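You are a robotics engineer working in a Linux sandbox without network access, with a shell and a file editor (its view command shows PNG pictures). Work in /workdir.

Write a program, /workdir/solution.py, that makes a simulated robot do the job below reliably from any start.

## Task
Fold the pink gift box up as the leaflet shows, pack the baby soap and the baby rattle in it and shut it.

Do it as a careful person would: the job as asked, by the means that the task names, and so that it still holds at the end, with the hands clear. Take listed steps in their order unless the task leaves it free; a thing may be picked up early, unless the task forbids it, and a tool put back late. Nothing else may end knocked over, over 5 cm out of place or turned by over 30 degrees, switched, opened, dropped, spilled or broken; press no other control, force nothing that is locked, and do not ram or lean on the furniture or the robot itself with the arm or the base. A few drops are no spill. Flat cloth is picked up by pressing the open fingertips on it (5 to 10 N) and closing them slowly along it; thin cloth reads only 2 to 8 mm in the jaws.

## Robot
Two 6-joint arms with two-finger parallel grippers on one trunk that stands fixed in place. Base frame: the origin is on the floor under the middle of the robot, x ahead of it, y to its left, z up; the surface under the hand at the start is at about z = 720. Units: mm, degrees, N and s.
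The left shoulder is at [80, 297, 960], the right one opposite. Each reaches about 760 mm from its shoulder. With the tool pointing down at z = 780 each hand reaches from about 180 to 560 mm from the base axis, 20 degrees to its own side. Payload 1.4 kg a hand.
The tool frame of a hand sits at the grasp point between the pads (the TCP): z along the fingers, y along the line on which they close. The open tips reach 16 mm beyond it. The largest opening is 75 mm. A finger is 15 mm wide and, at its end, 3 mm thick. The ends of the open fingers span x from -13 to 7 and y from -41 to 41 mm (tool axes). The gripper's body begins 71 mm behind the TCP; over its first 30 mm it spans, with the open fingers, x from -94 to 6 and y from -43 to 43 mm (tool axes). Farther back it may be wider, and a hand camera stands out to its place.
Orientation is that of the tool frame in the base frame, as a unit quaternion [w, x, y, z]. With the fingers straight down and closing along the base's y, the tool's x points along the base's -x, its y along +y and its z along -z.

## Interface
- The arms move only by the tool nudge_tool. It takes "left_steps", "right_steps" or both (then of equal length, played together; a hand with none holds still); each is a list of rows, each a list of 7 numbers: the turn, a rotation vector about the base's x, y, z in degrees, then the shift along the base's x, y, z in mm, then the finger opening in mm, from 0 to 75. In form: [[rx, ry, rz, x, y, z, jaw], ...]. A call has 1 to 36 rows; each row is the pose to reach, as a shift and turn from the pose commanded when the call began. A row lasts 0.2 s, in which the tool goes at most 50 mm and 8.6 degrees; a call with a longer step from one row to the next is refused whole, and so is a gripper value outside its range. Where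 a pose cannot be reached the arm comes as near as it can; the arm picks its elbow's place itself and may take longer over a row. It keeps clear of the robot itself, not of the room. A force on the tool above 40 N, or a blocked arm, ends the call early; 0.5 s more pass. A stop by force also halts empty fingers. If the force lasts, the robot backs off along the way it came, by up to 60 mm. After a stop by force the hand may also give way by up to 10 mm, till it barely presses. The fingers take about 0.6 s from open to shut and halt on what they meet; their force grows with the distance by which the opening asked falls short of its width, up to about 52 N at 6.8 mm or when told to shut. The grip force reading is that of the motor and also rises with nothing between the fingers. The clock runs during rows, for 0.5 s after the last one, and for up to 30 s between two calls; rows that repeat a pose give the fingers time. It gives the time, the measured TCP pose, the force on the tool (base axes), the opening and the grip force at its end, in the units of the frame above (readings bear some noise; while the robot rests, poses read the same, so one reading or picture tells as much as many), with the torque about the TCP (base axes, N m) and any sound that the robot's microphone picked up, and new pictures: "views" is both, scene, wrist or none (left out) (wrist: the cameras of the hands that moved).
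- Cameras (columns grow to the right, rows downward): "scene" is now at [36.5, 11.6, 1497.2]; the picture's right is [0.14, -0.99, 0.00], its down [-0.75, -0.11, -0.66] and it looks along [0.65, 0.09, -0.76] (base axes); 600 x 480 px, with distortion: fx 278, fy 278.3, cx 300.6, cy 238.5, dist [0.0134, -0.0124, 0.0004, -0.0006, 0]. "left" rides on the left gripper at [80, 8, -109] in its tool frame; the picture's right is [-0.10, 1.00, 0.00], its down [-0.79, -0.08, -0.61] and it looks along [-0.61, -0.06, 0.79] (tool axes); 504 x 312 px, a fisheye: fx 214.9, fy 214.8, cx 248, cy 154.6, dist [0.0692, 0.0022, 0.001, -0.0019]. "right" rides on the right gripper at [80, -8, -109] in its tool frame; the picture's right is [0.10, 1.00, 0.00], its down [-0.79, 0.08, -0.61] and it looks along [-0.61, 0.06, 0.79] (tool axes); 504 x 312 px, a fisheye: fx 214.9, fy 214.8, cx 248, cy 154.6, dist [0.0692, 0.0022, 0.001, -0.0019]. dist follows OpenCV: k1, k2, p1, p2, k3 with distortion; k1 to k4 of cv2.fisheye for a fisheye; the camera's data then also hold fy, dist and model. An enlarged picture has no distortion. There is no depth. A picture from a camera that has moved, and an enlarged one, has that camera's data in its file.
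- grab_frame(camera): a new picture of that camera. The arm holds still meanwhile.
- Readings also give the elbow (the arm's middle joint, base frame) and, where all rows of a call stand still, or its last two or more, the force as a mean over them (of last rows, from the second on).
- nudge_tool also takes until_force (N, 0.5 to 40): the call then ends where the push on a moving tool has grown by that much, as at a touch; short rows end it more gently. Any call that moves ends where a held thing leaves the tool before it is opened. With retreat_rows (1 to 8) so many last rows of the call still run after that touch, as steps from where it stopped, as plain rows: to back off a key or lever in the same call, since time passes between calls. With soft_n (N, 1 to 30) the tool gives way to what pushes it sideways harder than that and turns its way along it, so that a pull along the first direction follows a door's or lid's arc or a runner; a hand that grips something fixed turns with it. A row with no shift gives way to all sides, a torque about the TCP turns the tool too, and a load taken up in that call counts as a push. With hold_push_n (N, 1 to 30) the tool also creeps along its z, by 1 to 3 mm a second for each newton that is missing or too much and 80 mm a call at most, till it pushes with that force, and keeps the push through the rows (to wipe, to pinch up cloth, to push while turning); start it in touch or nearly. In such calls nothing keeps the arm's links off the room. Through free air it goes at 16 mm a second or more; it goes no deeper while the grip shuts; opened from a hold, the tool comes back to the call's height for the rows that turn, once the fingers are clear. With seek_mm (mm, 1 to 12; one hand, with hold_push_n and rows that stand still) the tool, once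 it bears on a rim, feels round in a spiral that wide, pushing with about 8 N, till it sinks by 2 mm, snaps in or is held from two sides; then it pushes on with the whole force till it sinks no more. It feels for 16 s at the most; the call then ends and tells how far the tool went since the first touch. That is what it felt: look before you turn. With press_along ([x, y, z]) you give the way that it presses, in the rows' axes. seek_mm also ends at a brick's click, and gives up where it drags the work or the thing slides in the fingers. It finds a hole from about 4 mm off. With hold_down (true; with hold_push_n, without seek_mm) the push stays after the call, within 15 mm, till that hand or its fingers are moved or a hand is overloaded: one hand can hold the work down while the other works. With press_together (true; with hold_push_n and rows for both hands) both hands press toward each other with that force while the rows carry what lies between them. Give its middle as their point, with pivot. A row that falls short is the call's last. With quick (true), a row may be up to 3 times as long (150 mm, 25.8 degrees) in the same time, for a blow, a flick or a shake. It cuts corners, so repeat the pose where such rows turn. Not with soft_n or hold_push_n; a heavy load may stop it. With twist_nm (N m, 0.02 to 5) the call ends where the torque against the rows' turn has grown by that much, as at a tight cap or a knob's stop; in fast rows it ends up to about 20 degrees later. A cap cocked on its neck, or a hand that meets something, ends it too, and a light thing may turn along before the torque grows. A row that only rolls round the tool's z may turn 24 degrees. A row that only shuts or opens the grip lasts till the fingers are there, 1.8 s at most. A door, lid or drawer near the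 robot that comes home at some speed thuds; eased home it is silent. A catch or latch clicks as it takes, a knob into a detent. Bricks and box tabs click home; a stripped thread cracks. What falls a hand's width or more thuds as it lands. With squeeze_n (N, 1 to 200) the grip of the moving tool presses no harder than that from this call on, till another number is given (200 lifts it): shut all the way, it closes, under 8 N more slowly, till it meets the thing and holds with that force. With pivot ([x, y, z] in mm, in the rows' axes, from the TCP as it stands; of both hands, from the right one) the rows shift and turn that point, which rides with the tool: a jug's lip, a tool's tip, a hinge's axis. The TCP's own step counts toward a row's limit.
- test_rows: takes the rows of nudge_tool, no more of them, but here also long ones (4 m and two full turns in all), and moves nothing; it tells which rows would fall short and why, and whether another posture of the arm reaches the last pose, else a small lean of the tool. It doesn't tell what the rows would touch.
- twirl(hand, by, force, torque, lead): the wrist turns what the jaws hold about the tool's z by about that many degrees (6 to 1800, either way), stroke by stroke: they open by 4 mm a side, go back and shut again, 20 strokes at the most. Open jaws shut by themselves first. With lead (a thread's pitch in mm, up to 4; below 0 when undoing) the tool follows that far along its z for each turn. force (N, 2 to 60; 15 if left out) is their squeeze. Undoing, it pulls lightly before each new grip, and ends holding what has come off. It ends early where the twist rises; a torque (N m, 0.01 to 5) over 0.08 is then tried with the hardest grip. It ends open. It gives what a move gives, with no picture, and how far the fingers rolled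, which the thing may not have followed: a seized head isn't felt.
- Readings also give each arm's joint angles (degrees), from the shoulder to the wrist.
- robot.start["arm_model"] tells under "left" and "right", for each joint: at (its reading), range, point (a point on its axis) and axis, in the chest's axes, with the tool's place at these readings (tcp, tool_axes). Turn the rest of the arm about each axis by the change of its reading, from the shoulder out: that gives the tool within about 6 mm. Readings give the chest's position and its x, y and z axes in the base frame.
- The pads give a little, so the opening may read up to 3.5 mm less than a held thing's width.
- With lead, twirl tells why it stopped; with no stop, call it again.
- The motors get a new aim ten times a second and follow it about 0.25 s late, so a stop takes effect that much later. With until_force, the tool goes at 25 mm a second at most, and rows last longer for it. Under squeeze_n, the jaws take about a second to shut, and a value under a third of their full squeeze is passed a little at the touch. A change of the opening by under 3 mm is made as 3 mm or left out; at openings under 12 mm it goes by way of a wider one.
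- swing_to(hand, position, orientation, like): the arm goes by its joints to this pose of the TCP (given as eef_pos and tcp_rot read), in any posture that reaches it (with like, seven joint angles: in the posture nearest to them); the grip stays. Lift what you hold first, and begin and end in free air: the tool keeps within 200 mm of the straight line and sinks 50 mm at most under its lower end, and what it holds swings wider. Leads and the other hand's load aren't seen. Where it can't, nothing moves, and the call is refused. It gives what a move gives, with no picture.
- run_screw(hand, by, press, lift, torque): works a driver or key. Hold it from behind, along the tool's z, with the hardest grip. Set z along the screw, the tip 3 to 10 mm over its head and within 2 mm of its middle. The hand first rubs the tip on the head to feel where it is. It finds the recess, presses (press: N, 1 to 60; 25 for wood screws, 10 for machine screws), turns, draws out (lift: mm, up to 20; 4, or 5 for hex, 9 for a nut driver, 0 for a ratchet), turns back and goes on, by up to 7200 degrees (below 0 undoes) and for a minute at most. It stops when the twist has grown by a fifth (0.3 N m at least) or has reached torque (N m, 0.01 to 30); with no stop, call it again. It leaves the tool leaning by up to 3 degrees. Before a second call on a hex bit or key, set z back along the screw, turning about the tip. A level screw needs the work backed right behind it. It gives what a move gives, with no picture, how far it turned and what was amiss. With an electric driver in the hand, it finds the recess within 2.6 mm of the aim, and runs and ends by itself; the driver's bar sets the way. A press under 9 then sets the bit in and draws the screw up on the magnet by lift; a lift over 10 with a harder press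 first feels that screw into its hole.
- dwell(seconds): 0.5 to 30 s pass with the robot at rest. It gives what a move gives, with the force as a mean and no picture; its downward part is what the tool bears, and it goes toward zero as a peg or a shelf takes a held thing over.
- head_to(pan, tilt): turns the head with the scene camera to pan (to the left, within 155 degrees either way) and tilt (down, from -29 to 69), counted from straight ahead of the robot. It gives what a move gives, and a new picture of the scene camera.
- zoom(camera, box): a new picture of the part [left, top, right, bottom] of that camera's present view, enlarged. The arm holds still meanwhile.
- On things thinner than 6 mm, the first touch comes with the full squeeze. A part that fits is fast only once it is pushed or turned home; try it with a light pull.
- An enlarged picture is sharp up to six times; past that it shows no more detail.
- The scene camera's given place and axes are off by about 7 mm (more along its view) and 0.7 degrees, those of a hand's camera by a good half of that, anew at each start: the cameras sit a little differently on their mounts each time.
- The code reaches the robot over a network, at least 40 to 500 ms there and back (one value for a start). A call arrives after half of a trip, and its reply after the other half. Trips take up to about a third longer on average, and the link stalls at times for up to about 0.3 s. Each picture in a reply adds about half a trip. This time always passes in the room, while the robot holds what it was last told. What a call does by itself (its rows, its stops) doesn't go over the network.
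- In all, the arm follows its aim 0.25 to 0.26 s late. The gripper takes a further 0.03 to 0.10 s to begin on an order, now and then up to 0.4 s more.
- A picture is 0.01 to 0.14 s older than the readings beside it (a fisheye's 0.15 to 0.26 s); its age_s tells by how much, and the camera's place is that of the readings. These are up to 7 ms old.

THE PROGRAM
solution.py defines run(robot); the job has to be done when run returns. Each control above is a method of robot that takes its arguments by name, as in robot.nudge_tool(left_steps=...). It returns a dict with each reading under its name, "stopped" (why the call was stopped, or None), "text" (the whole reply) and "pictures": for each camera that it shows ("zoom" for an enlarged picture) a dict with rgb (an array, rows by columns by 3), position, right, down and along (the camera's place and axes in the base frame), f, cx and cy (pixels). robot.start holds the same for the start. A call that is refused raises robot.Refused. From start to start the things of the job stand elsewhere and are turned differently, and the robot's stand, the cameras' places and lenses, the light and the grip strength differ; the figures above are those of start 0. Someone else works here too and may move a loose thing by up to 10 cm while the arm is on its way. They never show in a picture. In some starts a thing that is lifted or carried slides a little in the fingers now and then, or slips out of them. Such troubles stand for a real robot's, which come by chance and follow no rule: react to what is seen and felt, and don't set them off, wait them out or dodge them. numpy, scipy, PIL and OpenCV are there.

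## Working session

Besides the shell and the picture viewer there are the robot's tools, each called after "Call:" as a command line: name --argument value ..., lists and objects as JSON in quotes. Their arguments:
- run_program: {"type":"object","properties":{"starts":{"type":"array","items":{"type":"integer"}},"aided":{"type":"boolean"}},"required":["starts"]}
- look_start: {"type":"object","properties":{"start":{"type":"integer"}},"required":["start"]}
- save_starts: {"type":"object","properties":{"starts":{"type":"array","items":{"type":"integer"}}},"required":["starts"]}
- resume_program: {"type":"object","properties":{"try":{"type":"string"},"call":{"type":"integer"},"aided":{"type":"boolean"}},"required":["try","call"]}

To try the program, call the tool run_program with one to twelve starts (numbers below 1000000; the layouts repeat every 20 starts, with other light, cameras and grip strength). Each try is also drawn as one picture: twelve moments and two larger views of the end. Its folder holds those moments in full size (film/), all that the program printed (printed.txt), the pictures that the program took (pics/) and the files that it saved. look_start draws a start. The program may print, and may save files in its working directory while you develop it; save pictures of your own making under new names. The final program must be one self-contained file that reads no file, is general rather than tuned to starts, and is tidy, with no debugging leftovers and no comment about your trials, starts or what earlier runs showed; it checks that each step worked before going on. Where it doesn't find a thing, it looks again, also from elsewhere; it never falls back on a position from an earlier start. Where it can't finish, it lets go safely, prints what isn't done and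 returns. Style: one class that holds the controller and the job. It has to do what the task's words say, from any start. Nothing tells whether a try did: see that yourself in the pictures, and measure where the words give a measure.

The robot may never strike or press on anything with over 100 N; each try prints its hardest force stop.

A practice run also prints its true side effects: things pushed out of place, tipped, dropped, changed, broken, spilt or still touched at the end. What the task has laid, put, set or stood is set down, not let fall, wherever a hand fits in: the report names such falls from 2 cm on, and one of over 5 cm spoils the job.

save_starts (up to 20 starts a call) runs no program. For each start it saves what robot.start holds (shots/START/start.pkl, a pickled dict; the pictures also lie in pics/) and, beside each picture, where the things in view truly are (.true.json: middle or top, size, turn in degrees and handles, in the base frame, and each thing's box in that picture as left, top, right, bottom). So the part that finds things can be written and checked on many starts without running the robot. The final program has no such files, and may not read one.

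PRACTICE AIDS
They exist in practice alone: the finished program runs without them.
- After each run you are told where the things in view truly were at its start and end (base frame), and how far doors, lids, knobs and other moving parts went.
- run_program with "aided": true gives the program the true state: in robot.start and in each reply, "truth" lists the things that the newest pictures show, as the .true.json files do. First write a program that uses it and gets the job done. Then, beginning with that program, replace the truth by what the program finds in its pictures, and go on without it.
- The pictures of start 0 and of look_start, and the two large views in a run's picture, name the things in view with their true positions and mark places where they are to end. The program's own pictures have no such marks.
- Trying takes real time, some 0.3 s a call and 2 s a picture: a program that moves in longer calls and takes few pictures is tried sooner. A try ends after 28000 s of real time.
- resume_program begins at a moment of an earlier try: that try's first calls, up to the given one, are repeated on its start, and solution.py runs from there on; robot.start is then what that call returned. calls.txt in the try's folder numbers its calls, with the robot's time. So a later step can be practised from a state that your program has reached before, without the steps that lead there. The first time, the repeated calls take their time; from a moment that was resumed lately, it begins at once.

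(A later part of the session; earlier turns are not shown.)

Call:
run_program --starts '[20,22,23,25,26,27,28,30,32,35,36,38]' --aided true

```text
start 20: the program ran to its end; ended at 1489 s after 847 calls; force stops 1, the hardest at 42 N; side effects: none; picture: runs/059_start20/film.png
truly, at the start (base frame, mm): pink gift box middle [429.0, 115.0, 721.0], turned 178.0 degrees; baby soap middle [547.0, 313.0, 729.0], turned 113.0 degrees; pink gift box inside top [429.0, 113.0, 723.0], turned 178.0 degrees; baby rattle middle [533.0, -309.0, 729.0], turned 130.0 degrees; pink gift box right front ear middle [319.0, 211.0, 721.0], turned to -0.0 degrees (shut 90.0, open 0.0); pink gift box inner wall middle [434.0, 268.0, 721.0], turned to -0.0 degrees (shut 90.0, open 0.0); pink gift box wall top middle [433.0, 238.0, 721.0], turned to -0.0 degrees (shut 90.0, open 0.0); cabinet top panel middle [334.0, -765.0, 740.0], turned -94.0 degrees; pink gift box front wall middle [432.0, 208.0, 721.0], turned to -0.0 degrees (shut 90.0, open 0.0); pink gift box lid flap middle [420.0, -149.0, 721.0], turned to 0.0 degrees (shut 90.0, open 0.0); screwdriver middle [680.0, -419.0, 731.0], turned 84.0 degrees
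truly, at the end (base frame, mm): pink gift box middle [382.0, 41.0, 721.0], turned -179.0 degrees; pink gift box wall top middle [380.0, 105.0, 775.0], turned to 89.4 degrees (shut 90.0, open 0.0); pink gift box right front ear middle [323.0, 103.0, 748.0], turned to 89.6 degrees (shut 90.0, open 0.0); pink gift box front wall middle [380.0, 108.0, 748.0], turned to 89.5 degrees (shut 90.0, open 0.0); pink gift box inner wall middle [380.0, 101.0, 748.0], turned to 89.8 degrees (shut 90.0, open 0.0); pink gift box lid flap middle [381.0, 96.0, 751.0], turned to 87.1 degrees (shut 90.0, open 0.0); cabinet top panel middle [334.0, -765.0, 740.0], turned -94.0 degrees; screwdriver middle [680.0, -419.0, 731.0], turned 84.0 degrees; pink gift box right side middle [295.0, 39.0, 748.0], turned to 89.4 degrees (shut 90.0, open 0.0); pink gift box right lid wing middle [301.0, 35.0, 754.0], turned to 93.3 degrees (shut 90.0, open 0.0); pink gift box lid middle [382.0, 34.0, 774.0], turned to 92.7 degrees (shut 90.0, open 0.0); pink gift box right back ear middle [325.0, -23.0, 748.0], turned to 89.5 degrees (shut 90.0, open 0.0); pink gift box back wall middle [383.0, -27.0, 748.0], turned to 87.8 degrees (shut 90.0, open 0.0)
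truly, parts that move: pink gift box right front ear turns from 90 (shut) to 0 (open) degrees: -0 at the start, -60.2 to 160.9 on the way, 89.6 at the end; pink gift box inner wall turns from 90 (shut) to 0 (open) degrees: -0 at the start, -0 to 111.2 on the way, 89.8 at the end; pink gift box wall top turns from 90 (shut) to 0 (open) degrees: -0 at the start, -0.1 to 98 on the way, 89.4 at the end; pink gift box front wall turns from 90 (shut) to 0 (open) degrees: -0 at the start, -0.1 to 90.6 on the way, 89.5 at the end; pink gift box lid flap turns from 90 (shut) to 0 (open) degrees: 0 at the start, 0 to 113.5 on the way, 87.1 at the end; pink gift box right side turns from 90 (shut) to 0 (open) degrees: -0 at the start, -0 to 155.3 on the way, 89.4 at the end; pink gift box left front ear turns from 90 (shut) to 0 (open) degrees: -0 at the start, -64.3 to 160.6 on the way, 89.6 at the end; pink gift box right lid wing turns from 90 (shut) to 0 (open) degrees: 0 at the start, 0 to 158.7 on the way, 93.3 at the end
NOTE 292 469.4 stopped in row 10 (left hand): the arm was blocked (hand on something outside); the comman ['stopped in row 10 (left hand): the arm was blocked (hand on something outside); the commanded pose is now the measured one']
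NOTE 293 471.2 stopped in row 3 (left hand): the arm was blocked (hand on something outside); the command ['stopped in row 3 (left hand): the arm was blocked (hand on something outside); the commanded pose is now the measured one']
NOTE 314 509.7 stopped in row 17 (left hand): the arm was blocked (hand on something outside); the comman ['stopped in row 17 (left hand): the arm was blocked (hand on something outside); the commanded pose is now the measured one']
NOTE 315 511.6 stopped in row 4 (left hand): the arm was blocked (hand on something outside); the command ['stopped in row 4 (left hand): the arm was blocked (hand on something outside); the commanded pose is now the measured one']
NOTE 519 865.8 stopped in row 2 (left hand): the held thing left the tool; the commanded pose is now the  ['stopped in row 2 (left hand): the held thing left the tool; the commanded pose is now the measured one']
NOTE 528 886.9 stopped in row 6 (right hand): the force on the tool passed its limit at 42 N (the reading ['stopped in row 6 (right hand): the force on the tool passed its limit at 42 N (the readings are from after the stop); the commanded pose is now the me']
Trouble in the step "lock the front wall": stopped in row 6 (right hand): the force on the tool passed its limit at 42 N (the readings are from after the stop); the commanded pose is now the measured one
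   at call 528
NOTE 566 966.3  ['heard: click, click']
NOTE 572 982.2  ['heard: thud']
The box is folded, packed and shut.

start 22: the program ran to its end; ended at 1480 s after 895 calls; force stops 0; side effects: none; picture: runs/059_start22/film.png
truly, at the start (base frame, mm): pink gift box middle [329.0, 20.0, 721.0], turned 140.0 degrees; baby soap middle [467.0, 253.0, 729.0], turned -118.0 degrees; pink gift box inside top [328.0, 19.0, 723.0], turned 140.0 degrees; baby rattle middle [515.0, -290.0, 729.0], turned -117.0 degrees; pink gift box front wall middle [389.0, 92.0, 721.0], turned to -0.0 degrees (shut 90.0, open 0.0); pink gift box wall top middle [408.0, 115.0, 721.0], turned to -0.0 degrees (shut 90.0, open 0.0); pink gift box inner wall middle [427.0, 137.0, 721.0], turned to -0.0 degrees (shut 90.0, open 0.0); pink gift box right front ear middle [301.0, 164.0, 721.0], turned to -0.0 degrees (shut 90.0, open 0.0); pink gift box right side middle [242.0, 93.0, 721.0], turned to -0.0 degrees (shut 90.0, open 0.0); pink gift box left front ear middle [475.0, 19.0, 721.0], turned to -0.0 degrees (shut 90.0, open 0.0); pink gift box left side middle [416.0, -52.0, 721.0], turned to -0.0 degrees (shut 90.0, open 0.0); pink gift box back wall middle [269.0, -51.0, 721.0], turned to -0.0 degrees (shut 90.0, open 0.0); pink gift box right back ear middle [183.0, 22.0, 721.0], turned to 0.0 degrees (shut 90.0, open 0.0); pink gift box left back ear middle [356.0, -123.0, 721.0], turned to 0.0 degrees (shut 90.0, open 0.0); pink gift box lid middle [213.0, -119.0, 721.0], turned to -0.0 degrees (shut 90.0, open 0.0); pink gift box right lid wing middle [133.0, -56.0, 721.0], turned to 0.0 degrees (shut 90.0, open 0.0)
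truly, at the end (base frame, mm): pink gift box middle [382.0, 33.0, 721.0], turned 177.0 degrees; screwdriver middle [630.0, -469.0, 731.0], turned 84.0 degrees; pink gift box wall top middle [385.0, 96.0, 775.0], turned to 86.0 degrees (shut 90.0, open 0.0); pink gift box right front ear middle [328.0, 99.0, 748.0], turned to 89.6 degrees (shut 90.0, open 0.0); pink gift box front wall middle [385.0, 100.0, 748.0], turned to 89.5 degrees (shut 90.0, open 0.0); pink gift box lid flap middle [385.0, 88.0, 761.0], turned to 90.2 degrees (shut 90.0, open 0.0); pink gift box inner wall middle [385.0, 93.0, 749.0], turned to 93.3 degrees (shut 90.0, open 0.0); screwdriver middle [668.0, 451.0, 733.0], turned 42.0 degrees; pink gift box right lid wing middle [300.0, 34.0, 759.0], turned to 90.9 degrees (shut 90.0, open 0.0); pink gift box right side middle [295.0, 37.0, 748.0], turned to 89.2 degrees (shut 90.0, open 0.0); pink gift box lid middle [382.0, 26.0, 779.0], turned to 88.9 degrees (shut 90.0, open 0.0); cabinet top panel middle [284.0, -815.0, 740.0], turned -94.0 degrees; pink gift box right back ear middle [321.0, -28.0, 748.0], turned to 89.4 degrees (shut 90.0, open 0.0); pink gift box back wall middle [379.0, -35.0, 748.0], turned to 87.4 degrees (shut 90.0, open 0.0)
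truly, parts that move: pink gift box front wall turns from 90 (shut) to 0 (open) degrees: -0 at the start, -0.1 to 90.6 on the way, 89.5 at the end; pink gift box wall top turns from 90 (shut) to 0 (open) degrees: -0 at the start, -0.1 to 97.1 on the way, 86 at the end; pink gift box inner wall turns from 90 (shut) to 0 (open) degrees: -0 at the start, -0 to 105.8 on the way, 93.3 at the end; pink gift box right front ear turns from 90 (shut) to 0 (open) degrees: -0 at the start, -69.3 to 162.7 on the way, 89.6 at the end; pink gift box right side turns from 90 (shut) to 0 (open) degrees: -0 at the start, -0 to 158.1 on the way, 89.2 at the end; pink gift box left front ear turns from 90 (shut) to 0 (open) degrees: -0 at the start, -36.3 to 161.7 on the way, 89.6 at the end; pink gift box left side turns from 90 (shut) to 0 (open) degrees: -0 at the start, -0 to 148.8 on the way, 89.2 at the end; pink gift box back wall turns from 90 (shut) to 0 (open) degrees: -0 at the start, -1.2 to 90.5 on the way, 87.4 at the end
Trouble in the step "make room": the baby rattle is not between the fingers
   at call 78
NOTE 606 959.0 stopped in row 2 (left hand): the held thing left the tool; the commanded pose is now the  ['stopped in row 2 (left hand): the held thing left the tool; the commanded pose is now the measured one']
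NOTE 622 993.4  ['heard: click, click']
The box is folded, packed and shut.

start 23: the program ran to its end; ended at 1942 s after 1257 calls; force stops 1, the hardest at 40 N; side effects: none; picture: runs/059_start23/film.png
truly, at the start (base frame, mm): pink gift box middle [440.0, 99.0, 721.0], turned -179.0 degrees; baby soap middle [569.0, 346.0, 729.0], turned -48.0 degrees; pink gift box inside top [440.0, 97.0, 723.0], turned -179.0 degrees; baby rattle middle [534.0, -269.0, 729.0], turned -54.0 degrees; cabinet top panel middle [334.0, -715.0, 740.0], turned -94.0 degrees; pink gift box inner wall middle [437.0, 251.0, 721.0], turned to -0.0 degrees (shut 90.0, open 0.0); pink gift box right front ear middle [325.0, 190.0, 721.0], turned to -0.0 degrees (shut 90.0, open 0.0); pink gift box lid flap middle [443.0, -166.0, 721.0], turned to 0.0 degrees (shut 90.0, open 0.0); pink gift box wall top middle [438.0, 222.0, 721.0], turned to -0.0 degrees (shut 90.0, open 0.0); pink gift box right lid wing middle [340.0, -87.0, 721.0], turned to 0.0 degrees (shut 90.0, open 0.0); pink gift box front wall middle [438.0, 192.0, 721.0], turned to -0.0 degrees (shut 90.0, open 0.0); screwdriver middle [680.0, -369.0, 731.0], turned 84.0 degrees
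truly, at the end (base frame, mm): pink gift box middle [365.0, 37.0, 722.0], turned -177.0 degrees; baby soap middle [569.0, 346.0, 729.0], turned -48.0 degrees; pink gift box inside top [365.0, 35.0, 723.0], turned -177.0 degrees; baby rattle middle [409.0, -392.0, 729.0], turned -90.0 degrees; pink gift box lid flap middle [380.0, -227.0, 722.0], turned to 0.1 degrees (shut 90.0, open 0.0); pink gift box wall top middle [359.0, 135.0, 767.0], turned to 52.6 degrees (shut 90.0, open 0.0); pink gift box right lid wing middle [274.0, -153.0, 722.0], turned to 0.1 degrees (shut 90.0, open 0.0); cabinet top panel middle [334.0, -715.0, 740.0], turned -94.0 degrees; pink gift box inner wall middle [360.0, 109.0, 774.0], turned to 66.0 degrees (shut 90.0, open 0.0); pink gift box lid middle [375.0, -144.0, 721.0], turned to 0.0 degrees (shut 90.0, open 0.0); pink gift box front wall middle [360.0, 120.0, 742.0], turned to 51.7 degrees (shut 90.0, open 0.0); pink gift box right front ear middle [304.0, 98.0, 748.0], turned to 87.8 degrees (shut 90.0, open 0.0); pink gift box left front ear middle [418.0, 104.0, 748.0], turned to 88.2 degrees (shut 90.0, open 0.0); pink gift box left lid wing middle [477.0, -141.0, 722.0], turned to 0.2 degrees (shut 90.0, open 0.0); screwdriver middle [680.0, -369.0, 731.0], turned 84.0 degrees; pink gift box right side middle [278.0, 32.0, 748.0], turned to 90.5 degrees (shut 90.0, open 0.0)
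truly, parts that move: pink gift box inner wall turns from 90 (shut) to 0 (open) degrees: -0 at the start, -0 to 121.2 on the way, 66 at the end; pink gift box right front ear turns from 90 (shut) to 0 (open) degrees: -0 at the start, -68 to 162.5 on the way, 87.8 at the end; pink gift box lid flap turns from 90 (shut) to 0 (open) degrees: 0 at the start, 0 to 0.1 on the way, 0.1 at the end; pink gift box wall top turns from 90 (shut) to 0 (open) degrees: -0 at the start, -0 to 97.8 on the way, 52.6 at the end; pink gift box right lid wing turns from 90 (shut) to 0 (open) degrees: 0 at the start, 0 to 0.1 on the way, 0.1 at the end; pink gift box front wall turns from 90 (shut) to 0 (open) degrees: -0 at the start, -0.1 to 90.5 on the way, 51.7 at the end; pink gift box right side turns from 90 (shut) to 0 (open) degrees: -0 at the start, -0 to 157.7 on the way, 90.5 at the end; pink gift box left front ear turns from 90 (shut) to 0 (open) degrees: -0 at the start, -55.7 to 165.5 on the way, 88.2 at the end
NOTE 265 441.1 stopped in row 20 (left hand): the arm was blocked (hand on something outside); the comman ['stopped in row 20 (left hand): the arm was blocked (hand on something outside); the commanded pose is now the measured one']
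NOTE 472 795.2 stopped in row 8 (left hand): the held thing left the tool; the commanded pose is now the  ['stopped in row 8 (left hand): the held thing left the tool; the commanded pose is now the measured one']
NOTE 474 797.7 stopped in row 2 (left hand): the held thing left the tool; the commanded pose is now the  ['stopped in row 2 (left hand): the held thing left the tool; the commanded pose is now the measured one']
NOTE 476 800.9 stopped in row 1 (left hand): the held thing left the tool; the commanded pose is now the  ['stopped in row 1 (left hand): the held thing left the tool; the commanded pose is now the measured one']
NOTE 493 848.6  ['heard: click, click']
NOTE 494 850.1 stopped in row 5 (left hand): the force on the tool passed its limit at 40 N (the readings ['stopped in row 5 (left hand): the force on the tool passed its limit at 40 N (the readings are from after the stop); the commanded pose is now the mea']
Trouble in the step "lock the front wall": stopped in row 5 (left hand): the force on the tool passed its limit at 40 N (the readings are from after the stop); the commanded pose is now the measured one
   at call 494
Trouble in the step "lock the front wall": the box does not follow the hands
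   at call 689
Trouble in the step "lock the front wall": the box does not follow the hands
   at call 877
Trouble in the step "lock the front wall": the box does not follow the hands
   at call 1065
Trouble in the step "lock the front wall": the box does not follow the hands
   at call 1253
Not done: lock the front wall; fold the wings and the flap; raise the back wall; pack the things; shut the lid

start 25: the program ran to its end; ended at 1681 s after 786 calls; force stops 0; side effects: none; picture: runs/059_start25/film.png
truly, at the start (base frame, mm): pink gift box middle [320.0, 15.0, 721.0], turned 177.0 degrees; baby soap middle [537.0, 290.0, 729.0], turned -20.0 degrees; pink gift box inside top [320.0, 13.0, 723.0], turned 177.0 degrees; baby rattle middle [499.0, -276.0, 729.0], turned -74.0 degrees; right pink door pivot pin middle [458.0, 749.0, 866.0], slid to -0.0 (shut 0.0, open 8.0); cabinet top panel middle [284.0, -765.0, 740.0], turned -94.0 degrees; screwdriver middle [630.0, -419.0, 731.0], turned 84.0 degrees; pink gift box lid flap middle [308.0, -250.0, 721.0], turned to 0.0 degrees (shut 90.0, open 0.0); screwdriver middle [668.0, 501.0, 733.0], turned 42.0 degrees; loose right pink cabinet door middle [642.0, 777.0, 855.0], turned 132.0 degrees; pink gift box lid middle [312.0, -166.0, 721.0], turned to -0.0 degrees (shut 90.0, open 0.0); pink gift box left lid wing middle [413.0, -174.0, 721.0], turned to 0.0 degrees (shut 90.0, open 0.0); pink gift box inner wall middle [327.0, 167.0, 721.0], turned to -0.0 degrees (shut 90.0, open 0.0); pink gift box right lid wing middle [210.0, -165.0, 721.0], turned to 0.0 degrees (shut 90.0, open 0.0); pink gift box wall top middle [326.0, 138.0, 721.0], turned to -0.0 degrees (shut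 90.0, open 0.0)
truly, at the end (base frame, mm): pink gift box middle [382.0, 44.0, 721.0], turned 177.0 degrees; screwdriver middle [630.0, -419.0, 731.0], turned 84.0 degrees; pink gift box wall top middle [385.0, 108.0, 775.0], turned to 81.2 degrees (shut 90.0, open 0.0); pink gift box right front ear middle [328.0, 111.0, 748.0], turned to 89.6 degrees (shut 90.0, open 0.0); pink gift box front wall middle [386.0, 111.0, 748.0], turned to 89.5 degrees (shut 90.0, open 0.0); pink gift box inner wall middle [385.0, 104.0, 749.0], turned to 98.0 degrees (shut 90.0, open 0.0); pink gift box lid flap middle [385.0, 100.0, 752.0], turned to 87.1 degrees (shut 90.0, open 0.0); cabinet top panel middle [284.0, -765.0, 740.0], turned -94.0 degrees; pink gift box right side middle [295.0, 49.0, 748.0], turned to 89.3 degrees (shut 90.0, open 0.0); pink gift box right lid wing middle [301.0, 45.0, 755.0], turned to 92.9 degrees (shut 90.0, open 0.0); screwdriver middle [668.0, 501.0, 733.0], turned 42.0 degrees; pink gift box lid middle [382.0, 37.0, 774.0], turned to 92.6 degrees (shut 90.0, open 0.0)
truly, parts that move: right pink door pivot pin slides from 0 (shut) to 8 (open) mm: -0 at the start, -0 to -0 on the way, -0 at the end; pink gift box lid flap turns from 90 (shut) to 0 (open) degrees: 0 at the start, 0 to 113.6 on the way, 87.1 at the end; pink gift box lid turns from 90 (shut) to 0 (open) degrees: -0 at the start, -0.4 to 92.6 on the way, 92.6 at the end; pink gift box left lid wing turns from 90 (shut) to 0 (open) degrees: 0 at the start, 0 to 162.1 on the way, 94.9 at the end; pink gift box inner wall turns from 90 (shut) to 0 (open) degrees: -0 at the start, -0 to 127 on the way, 98 at the end; pink gift box right lid wing turns from 90 (shut) to 0 (open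) degrees: 0 at the start, 0 to 158.5 on the way, 92.9 at the end; pink gift box wall top turns from 90 (shut) to 0 (open) degrees: -0 at the start, -0.1 to 89.9 on the way, 81.2 at the end; pink gift box front wall turns from 90 (shut) to 0 (open) degrees: -0 at the start, -0.1 to 90.6 on the way, 89.5 at the end
NOTE 307 624.1 stopped in row 20 (left hand): the arm was blocked (hand on something outside); the comman ['stopped in row 20 (left hand): the arm was blocked (hand on something outside); the commanded pose is now the measured one']
NOTE 499 1048.1  ['heard: click, click']
NOTE 503 1062.5  ['heard: thud']
NOTE 585 1235.0 stopped in row 10 (right hand): the arm was blocked (hand on something outside); the comma ['stopped in row 10 (right hand): the arm was blocked (hand on something outside); the commanded pose is now the measured one']
The box is folded, packed and shut.

start 26: the program ran to its end; ended at 1636 s after 862 calls; force stops 0; side effects: none; picture: runs/059_start26/film.png
truly, at the start (base frame, mm): pink gift box middle [310.0, -97.0, 721.0], turned 147.0 degrees; baby soap middle [534.0, 178.0, 729.0], turned -88.0 degrees; pink gift box inside top [309.0, -99.0, 723.0], turned 147.0 degrees; baby rattle middle [501.0, -343.0, 729.0], turned 97.0 degrees; pink gift box right front ear middle [265.0, 42.0, 721.0], turned to -0.0 degrees (shut 90.0, open 0.0); pink gift box right side middle [215.0, -36.0, 721.0], turned to -0.0 degrees (shut 90.0, open 0.0); pink gift box left back ear middle [354.0, -236.0, 721.0], turned to 0.0 degrees (shut 90.0, open 0.0); pink gift box front wall middle [361.0, -19.0, 721.0], turned to -0.0 degrees (shut 90.0, open 0.0); pink gift box wall top middle [377.0, 6.0, 721.0], turned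 to -0.0 degrees (shut 90.0, open 0.0); pink gift box back wall middle [259.0, -175.0, 721.0], turned to -0.0 degrees (shut 90.0, open 0.0); pink gift box inner wall middle [393.0, 31.0, 721.0], turned to -0.0 degrees (shut 90.0, open 0.0); pink gift box left side middle [405.0, -159.0, 721.0], turned to -0.0 degrees (shut 90.0, open 0.0); pink gift box left lid wing middle [294.0, -307.0, 721.0], turned to 0.0 degrees (shut 90.0, open 0.0); pink gift box lid middle [211.0, -249.0, 721.0], turned to -0.0 degrees (shut 90.0, open 0.0); pink gift box right back ear middle [164.0, -113.0, 721.0], turned to 0.0 degrees (shut 90.0, open 0.0); pink gift box left front ear middle [455.0, -81.0, 721.0], turned to -0.0 degrees (shut 90.0, open 0.0)
truly, at the end (base frame, mm): pink gift box middle [373.0, 40.0, 721.0], turned -179.0 degrees; pink gift box wall top middle [372.0, 103.0, 775.0], turned to 89.7 degrees (shut 90.0, open 0.0); pink gift box right front ear middle [315.0, 103.0, 748.0], turned to 89.6 degrees (shut 90.0, open 0.0); screwdriver middle [630.0, -519.0, 731.0], turned 84.0 degrees; pink gift box front wall middle [372.0, 107.0, 748.0], turned to 89.5 degrees (shut 90.0, open 0.0); pink gift box inner wall middle [372.0, 100.0, 748.0], turned to 89.5 degrees (shut 90.0, open 0.0); pink gift box lid flap middle [372.0, 95.0, 750.0], turned to 87.1 degrees (shut 90.0, open 0.0); screwdriver middle [668.0, 401.0, 733.0], turned 42.0 degrees; pink gift box right side middle [286.0, 39.0, 748.0], turned to 89.4 degrees (shut 90.0, open 0.0); pink gift box right lid wing middle [292.0, 35.0, 754.0], turned to 93.2 degrees (shut 90.0, open 0.0); pink gift box lid middle [373.0, 33.0, 773.0], turned to 92.8 degrees (shut 90.0, open 0.0); loose right pink cabinet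 door middle [642.0, 677.0, 855.0], turned 132.0 degrees; pink gift box right back ear middle [316.0, -24.0, 748.0], turned to 89.5 degrees (shut 90.0, open 0.0); pink gift box back wall middle [373.0, -27.0, 748.0], turned to 88.3 degrees (shut 90.0, open 0.0)
truly, parts that move: pink gift box right front ear turns from 90 (shut) to 0 (open) degrees: -0 at the start, -44.7 to 170.6 on the way, 89.6 at the end; pink gift box right side turns from 90 (shut) to 0 (open) degrees: -0 at the start, -0 to 150.8 on the way, 89.4 at the end; pink gift box left back ear turns from 90 (shut) to 0 (open) degrees: 0 at the start, -45.8 to 160.3 on the way, 89.5 at the end; pink gift box front wall turns from 90 (shut) to 0 (open) degrees: -0 at the start, -0.1 to 90.6 on the way, 89.5 at the end; pink gift box wall top turns from 90 (shut) to 0 (open) degrees: -0 at the start, -0.1 to 97.9 on the way, 89.7 at the end; pink gift box back wall turns from 90 (shut) to 0 (open) degrees: -0 at the start, -1.2 to 90.5 on the way, 88.3 at the end; pink gift box inner wall turns from 90 (shut) to 0 (open) degrees: -0 at the start, -0 to 110.7 on the way, 89.5 at the end; pink gift box left side turns from 90 (shut) to 0 (open) degrees: -0 at the start, -0 to 151.2 on the way, 89.9 at the end
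NOTE 285 485.4 stopped in row 20 (left hand): the held thing left the tool; the commanded pose is now the ['stopped in row 20 (left hand): the held thing left the tool; the commanded pose is now the measured one']
NOTE 346 619.1 stopped in row 20 (left hand): the arm was blocked (hand on something outside); the comman ['stopped in row 20 (left hand): the arm was blocked (hand on something outside); the commanded pose is now the measured one']
NOTE 347 621.4 stopped in row 5 (left hand): the arm was blocked (hand on something outside); the command ['stopped in row 5 (left hand): the arm was blocked (hand on something outside); the commanded pose is now the measured one']
NOTE 553 1001.7 stopped in row 8 (left hand): the held thing left the tool; the commanded pose is now the  ['stopped in row 8 (left hand): the held thing left the tool; the commanded pose is now the measured one']
NOTE 555 1004.4 stopped in row 2 (left hand): the held thing left the tool; the commanded pose is now the  ['stopped in row 2 (left hand): the held thing left the tool; the commanded pose is now the measured one']
NOTE 557 1007.2 stopped in row 1 (left hand): the held thing left the tool; the commanded pose is now the  ['stopped in row 1 (left hand): the held thing left the tool; the commanded pose is now the measured one']
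NOTE 579 1071.6  ['heard: click, click']
NOTE 661 1234.5 stopped in row 10 (right hand): the arm was blocked (hand on something outside); the comma ['stopped in row 10 (right hand): the arm was blocked (hand on something outside); the commanded pose is now the measured one']
The box is folded, packed and shut.

start 27: the program ran to its end; ended at 972 s after 640 calls; force stops 0; side effects: none; picture: runs/059_start27/film.png
truly, at the start (base frame, mm): pink gift box middle [302.0, 32.0, 721.0], turned -158.0 degrees; baby soap middle [493.0, 285.0, 729.0], turned -11.0 degrees; pink gift box inside top [302.0, 30.0, 723.0], turned -158.0 degrees; baby rattle middle [470.0, -316.0, 729.0], turned -69.0 degrees; pink gift box front wall middle [267.0, 119.0, 721.0], turned to -0.0 degrees (shut 90.0, open 0.0); pink gift box wall top middle [256.0, 146.0, 721.0], turned to -0.0 degrees (shut 90.0, open 0.0); pink gift box left front ear middle [372.0, 160.0, 721.0], turned to -0.0 degrees (shut 90.0, open 0.0); pink gift box inner wall middle [245.0, 174.0, 721.0], turned to -0.0 degrees (shut 90.0, open 0.0); pink gift box left side middle [407.0, 74.0, 721.0], turned to -0.0 degrees (shut 90.0, open 0.0); pink gift box right front ear middle [162.0, 76.0, 721.0], turned to -0.0 degrees (shut 90.0, open 0.0); pink gift box back wall middle [336.0, -55.0, 721.0], turned to -0.0 degrees (shut 90.0, open 0.0); pink gift box right side middle [197.0, -10.0, 721.0], turned to -0.0 degrees (shut 90.0, open 0.0); pink gift box left back ear middle [441.0, -12.0, 721.0], turned to 0.0 degrees (shut 90.0, open 0.0); pink gift box right back ear middle [231.0, -96.0, 721.0], turned to 0.0 degrees (shut 90.0, open 0.0); pink gift box lid middle [369.0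, -136.0, 721.0], turned to -0.0 degrees (shut 90.0, open 0.0); pink gift box left lid wing middle [464.0, -101.0, 721.0], turned to 0.0 degrees (shut 90.0, open 0.0)
truly, at the end (base frame, mm): pink gift box middle [380.0, 34.0, 722.0], turned -177.0 degrees; baby soap middle [407.0, 392.0, 729.0], turned 90.0 degrees; pink gift box inside top [380.0, 32.0, 723.0], turned -177.0 degrees; baby rattle middle [408.0, -397.0, 729.0], turned -90.0 degrees; pink gift box lid flap middle [394.0, -231.0, 722.0], turned to 0.1 degrees (shut 90.0, open 0.0); screwdriver middle [580.0, -419.0, 731.0], turned 84.0 degrees; pink gift box inner wall middle [372.0, 185.0, 728.0], turned to 9.2 degrees (shut 90.0, open 0.0); pink gift box right lid wing middle [289.0, -156.0, 722.0], turned to 0.1 degrees (shut 90.0, open 0.0); pink gift box wall top middle [374.0, 157.0, 722.0], turned to 2.2 degrees (shut 90.0, open 0.0); right pink door pivot pin middle [408.0, 749.0, 866.0], slid to -0.0 (shut 0.0, open 8.0); pink gift box lid middle [390.0, -147.0, 722.0], turned to 0.0 degrees (shut 90.0, open 0.0); pink gift box front wall middle [375.0, 127.0, 722.0], turned to 0.5 degrees (shut 90.0, open 0.0); pink gift box right front ear middle [321.0, 95.0, 747.0], turned to 88.0 degrees (shut 90.0, open 0.0); screwdriver middle [618.0, 501.0, 733.0], turned 42.0 degrees; pink gift box left front ear middle [437.0, 102.0, 751.0], turned to 85.4 degrees (shut 90.0, open 0.0); cabinet top panel middle [234.0, -765.0, 740.0], turned -94.0 degrees
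truly, parts that move: pink gift box front wall turns from 90 (shut) to 0 (open) degrees: -0 at the start, -0.1 to 1.2 on the way, 0.5 at the end; pink gift box wall top turns from 90 (shut) to 0 (open) degrees: -0 at the start, -0.1 to 16.9 on the way, 2.2 at the end; pink gift box left front ear turns from 90 (shut) to 0 (open) degrees: -0 at the start, -51.3 to 158.9 on the way, 85.4 at the end; pink gift box inner wall turns from 90 (shut) to 0 (open) degrees: -0 at the start, -0 to 30.2 on the way, 9.2 at the end; pink gift box left side turns from 90 (shut) to 0 (open) degrees: -0 at the start, -0 to 152.7 on the way, 83.6 at the end; pink gift box right front ear turns from 90 (shut) to 0 (open) degrees: -0 at the start, -54.3 to 170.3 on the way, 88 at the end; pink gift box back wall turns from 90 (shut) to 0 (open) degrees: -0 at the start, -1.2 to 0.7 on the way, -0 at the end; pink gift box right side turns from 90 (shut) to 0 (open) degrees: -0 at the start, -0 to 153.5 on the way, 91.6 at the end
Trouble in the step "lock the front wall": no hand can reach the box
   at call 612
Trouble in the step "lock the front wall": no hand can reach the box
   at call 618
Trouble in the step "lock the front wall": no hand can reach the box
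   at call 624
Trouble in the step "lock the front wall": no hand can reach the box
   at call 630
Trouble in the step "lock the front wall": no hand can reach the box
   at call 636
Not done: lock the front wall; fold the wings and the flap; raise the back wall; pack the things; shut the lid

start 28: the program ran to its end; ended at 1496 s after 872 calls; force stops 1, the hardest at 40 N; side effects: none; picture: runs/059_start28/film.png
truly, at the start (base frame, mm): pink gift box middle [301.0, 37.0, 721.0], turned 159.0 degrees; baby soap middle [496.0, 259.0, 729.0], turned 179.0 degrees; pink gift box inside top [300.0, 36.0, 723.0], turned 159.0 degrees; baby rattle middle [519.0, -275.0, 729.0], turned 177.0 degrees; screwdriver middle [580.0, -419.0, 731.0], turned 84.0 degrees; cabinet top panel middle [234.0, -765.0, 740.0], turned -94.0 degrees; pink gift box lid flap middle [207.0, -210.0, 721.0], turned to 0.0 degrees (shut 90.0, open 0.0); pink gift box inner wall middle [355.0, 180.0, 721.0], turned to 0.0 degrees (shut 90.0, open 0.0); pink gift box right front ear middle [228.0, 164.0, 721.0], turned to -0.0 degrees (shut 90.0, open 0.0); pink gift box left lid wing middle [330.0, -171.0, 721.0], turned to 0.0 degrees (shut 90.0, open 0.0); pink gift box wall top middle [345.0, 152.0, 721.0], turned to -0.0 degrees (shut 90.0, open 0.0); screwdriver middle [618.0, 501.0, 733.0], turned 42.0 degrees; pink gift box front wall middle [334.0, 124.0, 721.0], turned to -0.0 degrees (shut 90.0, open 0.0); pink gift box lid middle [236.0, -132.0, 721.0], turned to -0.0 degrees (shut 90.0, open 0.0)
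truly, at the end (base frame, mm): pink gift box middle [378.0, 40.0, 721.0], turned 178.0 degrees; screwdriver middle [580.0, -419.0, 731.0], turned 84.0 degrees; pink gift box wall top middle [380.0, 103.0, 775.0], turned to 79.4 degrees (shut 90.0, open 0.0); pink gift box right front ear middle [322.0, 105.0, 748.0], turned to 89.6 degrees (shut 90.0, open 0.0); pink gift box front wall middle [380.0, 107.0, 748.0], turned to 89.6 degrees (shut 90.0, open 0.0); pink gift box lid flap middle [380.0, 95.0, 758.0], turned to 89.4 degrees (shut 90.0, open 0.0); pink gift box inner wall middle [380.0, 100.0, 750.0], turned to 99.7 degrees (shut 90.0, open 0.0); screwdriver middle [618.0, 501.0, 733.0], turned 42.0 degrees; cabinet top panel middle [234.0, -765.0, 740.0], turned -94.0 degrees; pink gift box right lid wing middle [296.0, 40.0, 758.0], turned to 91.8 degrees (shut 90.0, open 0.0); pink gift box right side middle [291.0, 43.0, 748.0], turned to 89.2 degrees (shut 90.0, open 0.0); pink gift box lid middle [377.0, 33.0, 777.0], turned to 90.0 degrees (shut 90.0, open 0.0); pink gift box right back ear middle [318.0, -21.0, 748.0], turned to 89.4 degrees (shut 90.0, open 0.0); pink gift box back wall middle [375.0, -28.0, 748.0], turned to 87.4 degrees (shut 90.0, open 0.0)
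truly, parts that move: pink gift box lid flap turns from 90 (shut) to 0 (open) degrees: 0 at the start, 0 to 117.8 on the way, 89.4 at the end; pink gift box inner wall turns from 90 (shut) to 0 (open) degrees: 0 at the start, 0 to 126.8 on the way, 99.7 at the end; pink gift box right front ear turns from 90 (shut) to 0 (open) degrees: -0 at the start, -42 to 91.9 on the way, 89.6 at the end; pink gift box left lid wing turns from 90 (shut) to 0 (open) degrees: 0 at the start, 0 to 160.5 on the way, 94.1 at the end; pink gift box wall top turns from 90 (shut) to 0 (open) degrees: -0 at the start, -0.1 to 83.1 on the way, 79.4 at the end; pink gift box front wall turns from 90 (shut) to 0 (open) degrees: -0 at the start, -0.1 to 90.6 on the way, 89.6 at the end; pink gift box lid turns from 90 (shut) to 0 (open) degrees: -0 at the start, -0.1 to 90 on the way, 90 at the end; pink gift box right side turns from 90 (shut) to 0 (open) degrees: -0 at the start, -0 to 150.2 on the way, 89.2 at the end
NOTE 509 800.5 stopped in row 8 (left hand): the held thing left the tool; the commanded pose is now the  ['stopped in row 8 (left hand): the held thing left the tool; the commanded pose is now the measured one']
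NOTE 511 803.1 stopped in row 2 (left hand): the held thing left the tool; the commanded pose is now the  ['stopped in row 2 (left hand): the held thing left the tool; the commanded pose is now the measured one']
NOTE 548 923.3 stopped in row 5 (left hand): the force on the tool passed its limit at 40 N (the readings ['stopped in row 5 (left hand): the force on the tool passed its limit at 40 N (the readings are from after the stop); the commanded pose is now the mea']
Trouble in the step "lock the front wall": stopped in row 5 (left hand): the force on the tool passed its limit at 40 N (the readings are from after the stop); the commanded pose is now the measured one
   at call 548
NOTE 619 1040.5  ['heard: click, click']
The box is folded, packed and shut.

start 30: the program ran to its end; ended at 1552 s after 861 calls; force stops 0; side effects: none; picture: runs/059_start30/film.png
truly, at the start (base frame, mm): pink gift box middle [317.0, -33.0, 721.0], turned 154.0 degrees; baby soap middle [483.0, 182.0, 729.0], turned -50.0 degrees; pink gift box inside top [316.0, -34.0, 723.0], turned 154.0 degrees; baby rattle middle [501.0, -366.0, 729.0], turned 30.0 degrees; right pink door handle screw middle [441.0, 633.0, 884.0], turned to 0.0 degrees (shut 0.0, open 720.0); right pink door pivot pin middle [408.0, 649.0, 866.0], slid to -0.0 (shut 0.0, open 8.0); loose right pink cabinet door middle [592.0, 677.0, 855.0], turned 132.0 degrees; screwdriver middle [618.0, 401.0, 733.0], turned 42.0 degrees; screwdriver middle [580.0, -519.0, 731.0], turned 84.0 degrees; pink gift box lid flap middle [201.0, -271.0, 721.0], turned to 0.0 degrees (shut 90.0, open 0.0); cabinet top panel middle [234.0, -865.0, 740.0], turned -94.0 degrees; pink gift box left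 lid wing middle [328.0, -243.0, 721.0], turned to 0.0 degrees (shut 90.0, open 0.0); loose left teal cabinet door middle [644.0, 660.0, 750.0], turned 117.0 degrees; loose right teal cabinet door middle [661.0, 687.0, 776.0], turned 116.0 degrees; loose left pink cabinet door middle [686.0, 690.0, 802.0], turned 117.0 degrees; pink gift box lid middle [238.0, -196.0, 721.0], turned to -0.0 degrees (shut 90.0, open 0.0)
truly, at the end (base frame, mm): pink gift box middle [377.0, 41.0, 721.0], turned -180.0 degrees; screwdriver middle [580.0, -519.0, 731.0], turned 84.0 degrees; pink gift box wall top middle [377.0, 105.0, 775.0], turned to 88.0 degrees (shut 90.0, open 0.0); screwdriver middle [618.0, 401.0, 733.0], turned 42.0 degrees; pink gift box right front ear middle [319.0, 105.0, 748.0], turned to 89.6 degrees (shut 90.0, open 0.0); pink gift box front wall middle [377.0, 108.0, 748.0], turned to 89.5 degrees (shut 90.0, open 0.0); pink gift box inner wall middle [377.0, 101.0, 749.0], turned to 91.2 degrees (shut 90.0, open 0.0); pink gift box lid flap middle [377.0, 97.0, 750.0], turned to 86.5 degrees (shut 90.0, open 0.0); loose right pink cabinet door middle [592.0, 677.0, 855.0], turned 132.0 degrees; pink gift box right side middle [291.0, 41.0, 748.0], turned to 90.3 degrees (shut 90.0, open 0.0); pink gift box right lid wing middle [295.0, 37.0, 754.0], turned to 90.6 degrees (shut 90.0, open 0.0); pink gift box lid middle [377.0, 34.0, 773.0], turned to 93.3 degrees (shut 90.0, open 0.0); gift box leaflet middle [674.0, -246.0, 853.0], turned -88.0 degrees; pink gift box right back ear middle [320.0, -22.0, 748.0], turned to 89.5 degrees (shut 90.0, open 0.0); pink gift box back wall middle [377.0, -26.0, 748.0], turned to 87.7 degrees (shut 90.0,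 open 0.0)
truly, parts that move: right pink door handle screw turns from 0 (shut) to 720 (open) degrees: 0 at the start, 0 to 0 on the way, 0 at the end; right pink door pivot pin slides from 0 (shut) to 8 (open) mm: -0 at the start, -0 to -0 on the way, -0 at the end; pink gift box lid flap turns from 90 (shut) to 0 (open) degrees: 0 at the start, 0 to 112.6 on the way, 86.5 at the end; pink gift box left lid wing turns from 90 (shut) to 0 (open) degrees: 0 at the start, 0 to 160.2 on the way, 93.8 at the end; pink gift box lid turns from 90 (shut) to 0 (open) degrees: -0 at the start, -0.1 to 93.3 on the way, 93.3 at the end; pink gift box right front ear turns from 90 (shut) to 0 (open) degrees: -0 at the start, -73.5 to 163.3 on the way, 89.6 at the end; pink gift box inner wall turns from 90 (shut) to 0 (open) degrees: 0 at the start, 0 to 108.5 on the way, 91.2 at the end; pink gift box wall top turns from 90 (shut) to 0 (open) degrees: -0 at the start, -0.1 to 96.3 on the way, 88 at the end
NOTE 293 479.4 stopped in row 20 (left hand): the held thing left the tool; the commanded pose is now the ['stopped in row 20 (left hand): the held thing left the tool; the commanded pose is now the measured one']
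NOTE 325 547.8 stopped in row 10 (left hand): the arm was blocked (hand on something outside); the comman ['stopped in row 10 (left hand): the arm was blocked (hand on something outside); the commanded pose is now the measured one']
NOTE 326 549.8 stopped in row 4 (left hand): the arm was blocked (hand on something outside); the command ['stopped in row 4 (left hand): the arm was blocked (hand on something outside); the commanded pose is now the measured one']
NOTE 347 588.7 stopped in row 17 (left hand): the arm was blocked; the commanded pose is now the measured ['stopped in row 17 (left hand): the arm was blocked; the commanded pose is now the measured one']
NOTE 361 612.2 stopped in row 20 (left hand): the arm was blocked (hand on something outside); the comman ['stopped in row 20 (left hand): the arm was blocked (hand on something outside); the commanded pose is now the measured one']
NOTE 572 996.6  ['heard: click, click']
Trouble in the step "pack the things": the baby rattle is not between the fingers
   at call 784
The box is folded, packed and shut.

start 32: the program ran to its end; ended at 1613 s after 928 calls; force stops 1, the hardest at 40 N; side effects: none; picture: runs/059_start32/film.png
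truly, at the start (base frame, mm): pink gift box middle [295.0, 79.0, 721.0], turned 164.0 degrees; baby soap middle [489.0, 280.0, 729.0], turned -173.0 degrees; pink gift box inside top [295.0, 78.0, 723.0], turned 164.0 degrees; baby rattle middle [484.0, -260.0, 729.0], turned 157.0 degrees; pink gift box inner wall middle [338.0, 226.0, 721.0], turned to -0.0 degrees (shut 90.0, open 0.0); pink gift box wall top middle [330.0, 198.0, 721.0], turned to -0.0 degrees (shut 90.0, open 0.0); pink gift box front wall middle [321.0, 169.0, 721.0], turned to -0.0 degrees (shut 90.0, open 0.0); pink gift box left front ear middle [430.0, 137.0, 721.0], turned to -0.0 degrees (shut 90.0, open 0.0); pink gift box lid middle [245.0, -95.0, 721.0], turned to -0.0 degrees (shut 90.0, open 0.0); pink gift box right front ear middle [213.0, 200.0, 721.0], turned to -0.0 degrees (shut 90.0, open 0.0); pink gift box back wall middle [269.0, -10.0, 721.0], turned to -0.0 degrees (shut 90.0, open 0.0); pink gift box left lid wing middle [342.0, -126.0, 721.0], turned to 0.0 degrees (shut 90.0, open 0.0); pink gift box lid flap middle [222.0, -175.0, 721.0], turned to 0.0 degrees (shut 90.0, open 0.0); pink gift box right lid wing middle [146.0, -69.0, 721.0], turned to 0.0 degrees (shut 90.0, open 0.0); pink gift box left side middle [404.0, 48.0, 721.0], turned to -0.0 degrees (shut 90.0, open 0.0); pink gift box left back ear middle [378.0, -41.0, 721.0], turned to 0.0 degrees (shut 90.0, open 0.0)
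truly, at the end (base frame, mm): pink gift box middle [375.0, 40.0, 721.0], turned 179.0 degrees; baby rattle middle [344.0, 33.0, 732.0], turned 160.0 degrees; screwdriver middle [580.0, -419.0, 731.0], turned 84.0 degrees; pink gift box wall top middle [376.0, 104.0, 775.0], turned to 82.9 degrees (shut 90.0, open 0.0); pink gift box right front ear middle [318.0, 104.0, 748.0], turned to 89.6 degrees (shut 90.0, open 0.0); pink gift box front wall middle [376.0, 107.0, 748.0], turned to 89.5 degrees (shut 90.0, open 0.0); pink gift box inner wall middle [376.0, 100.0, 749.0], turned to 96.2 degrees (shut 90.0, open 0.0); pink gift box lid flap middle [376.0, 95.0, 756.0], turned to 88.8 degrees (shut 90.0, open 0.0); screwdriver middle [618.0, 501.0, 733.0], turned 42.0 degrees; cabinet top panel middle [234.0, -765.0, 740.0], turned -94.0 degrees; pink gift box right lid wing middle [293.0, 37.0, 757.0], turned to 91.3 degrees (shut 90.0, open 0.0); pink gift box right side middle [288.0, 41.0, 748.0], turned to 89.3 degrees (shut 90.0, open 0.0); pink gift box lid middle [375.0, 33.0, 776.0], turned to 90.7 degrees (shut 90.0, open 0.0); pink gift box right back ear middle [317.0, -23.0, 748.0], turned to 89.4 degrees (shut 90.0, open 0.0); pink gift box back wall middle [374.0, -28.0, 748.0], turned to 87.5 degrees (shut 90.0, open 0.0)
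truly, parts that move: pink gift box inner wall turns from 90 (shut) to 0 (open) degrees: -0 at the start, -0 to 120.2 on the way, 96.2 at the end; pink gift box wall top turns from 90 (shut) to 0 (open) degrees: -0 at the start, -0.1 to 96.2 on the way, 82.9 at the end; pink gift box front wall turns from 90 (shut) to 0 (open) degrees: -0 at the start, -0 to 90.6 on the way, 89.5 at the end; pink gift box left front ear turns from 90 (shut) to 0 (open) degrees: -0 at the start, -64 to 157.4 on the way, 89.6 at the end; pink gift box lid turns from 90 (shut) to 0 (open) degrees: -0 at the start, -0.8 to 90.7 on the way, 90.7 at the end; pink gift box right front ear turns from 90 (shut) to 0 (open) degrees: -0 at the start, -68.3 to 166.3 on the way, 89.6 at the end; pink gift box back wall turns from 90 (shut) to 0 (open) degrees: -0 at the start, -1.5 to 90.5 on the way, 87.5 at the end; pink gift box left lid wing turns from 90 (shut) to 0 (open) degrees: 0 at the start, 0 to 160.8 on the way, 92.9 at the end
NOTE 550 923.4 stopped in row 2 (left hand): the held thing left the tool; the commanded pose is now the  ['stopped in row 2 (left hand): the held thing left the tool; the commanded pose is now the measured one']
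NOTE 564 955.5  ['heard: click, click']
NOTE 565 958.2 stopped in row 8 (right hand): the force on the tool passed its limit at 40 N (the reading ['stopped in row 8 (right hand): the force on the tool passed its limit at 40 N (the readings are from after the stop); the commanded pose is now the me']
Trouble in the step "lock the front wall": stopped in row 8 (right hand): the force on the tool passed its limit at 40 N (the readings are from after the stop); the commanded pose is now the measured one
   at call 565
NOTE 655 1114.9  ['heard: click, click']
The box is folded, packed and shut.

start 35: the program ran to its end; ended at 399 s after 239 calls; force stops 0; side effects: none; picture: runs/059_start35/film.png
truly, at the start (base frame, mm): pink gift box middle [365.0, 31.0, 721.0], turned -155.0 degrees; baby soap middle [562.0, 244.0, 729.0], turned -156.0 degrees; pink gift box inside top [365.0, 30.0, 723.0], turned -155.0 degrees; baby rattle middle [603.0, -325.0, 729.0], turned 7.0 degrees; pink gift box right lid wing middle [352.0, -179.0, 721.0], turned to 0.0 degrees (shut 90.0, open 0.0); pink gift box lid middle [443.0, -132.0, 721.0], turned to -0.0 degrees (shut 90.0, open 0.0); pink gift box right back ear middle [303.0, -101.0, 721.0], turned to 0.0 degrees (shut 90.0, open 0.0); pink gift box back wall middle [405.0, -53.0, 721.0], turned to -0.0 degrees (shut 90.0, open 0.0); pink gift box lid flap middle [479.0, -208.0, 721.0], turned to 0.0 degrees (shut 90.0, open 0.0); pink gift box right side middle [263.0, -17.0, 721.0], turned to -0.0 degrees (shut 90.0, open 0.0); pink gift box left lid wing middle [536.0, -91.0, 721.0], turned to 0.0 degrees (shut 90.0, open 0.0); pink gift box left back ear middle [507.0, -4.0, 721.0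], turned to 0.0 degrees (shut 90.0, open 0.0); pink gift box left side middle [467.0, 80.0, 721.0], turned to -0.0 degrees (shut 90.0, open 0.0); pink gift box right front ear middle [223.0, 66.0, 721.0], turned to -0.0 degrees (shut 90.0, open 0.0); pink gift box front wall middle [325.0, 116.0, 721.0], turned to -0.0 degrees (shut 90.0, open 0.0); pink gift box wall top middle [312.0, 143.0, 721.0], turned to -0.0 degrees (shut 90.0, open 0.0)
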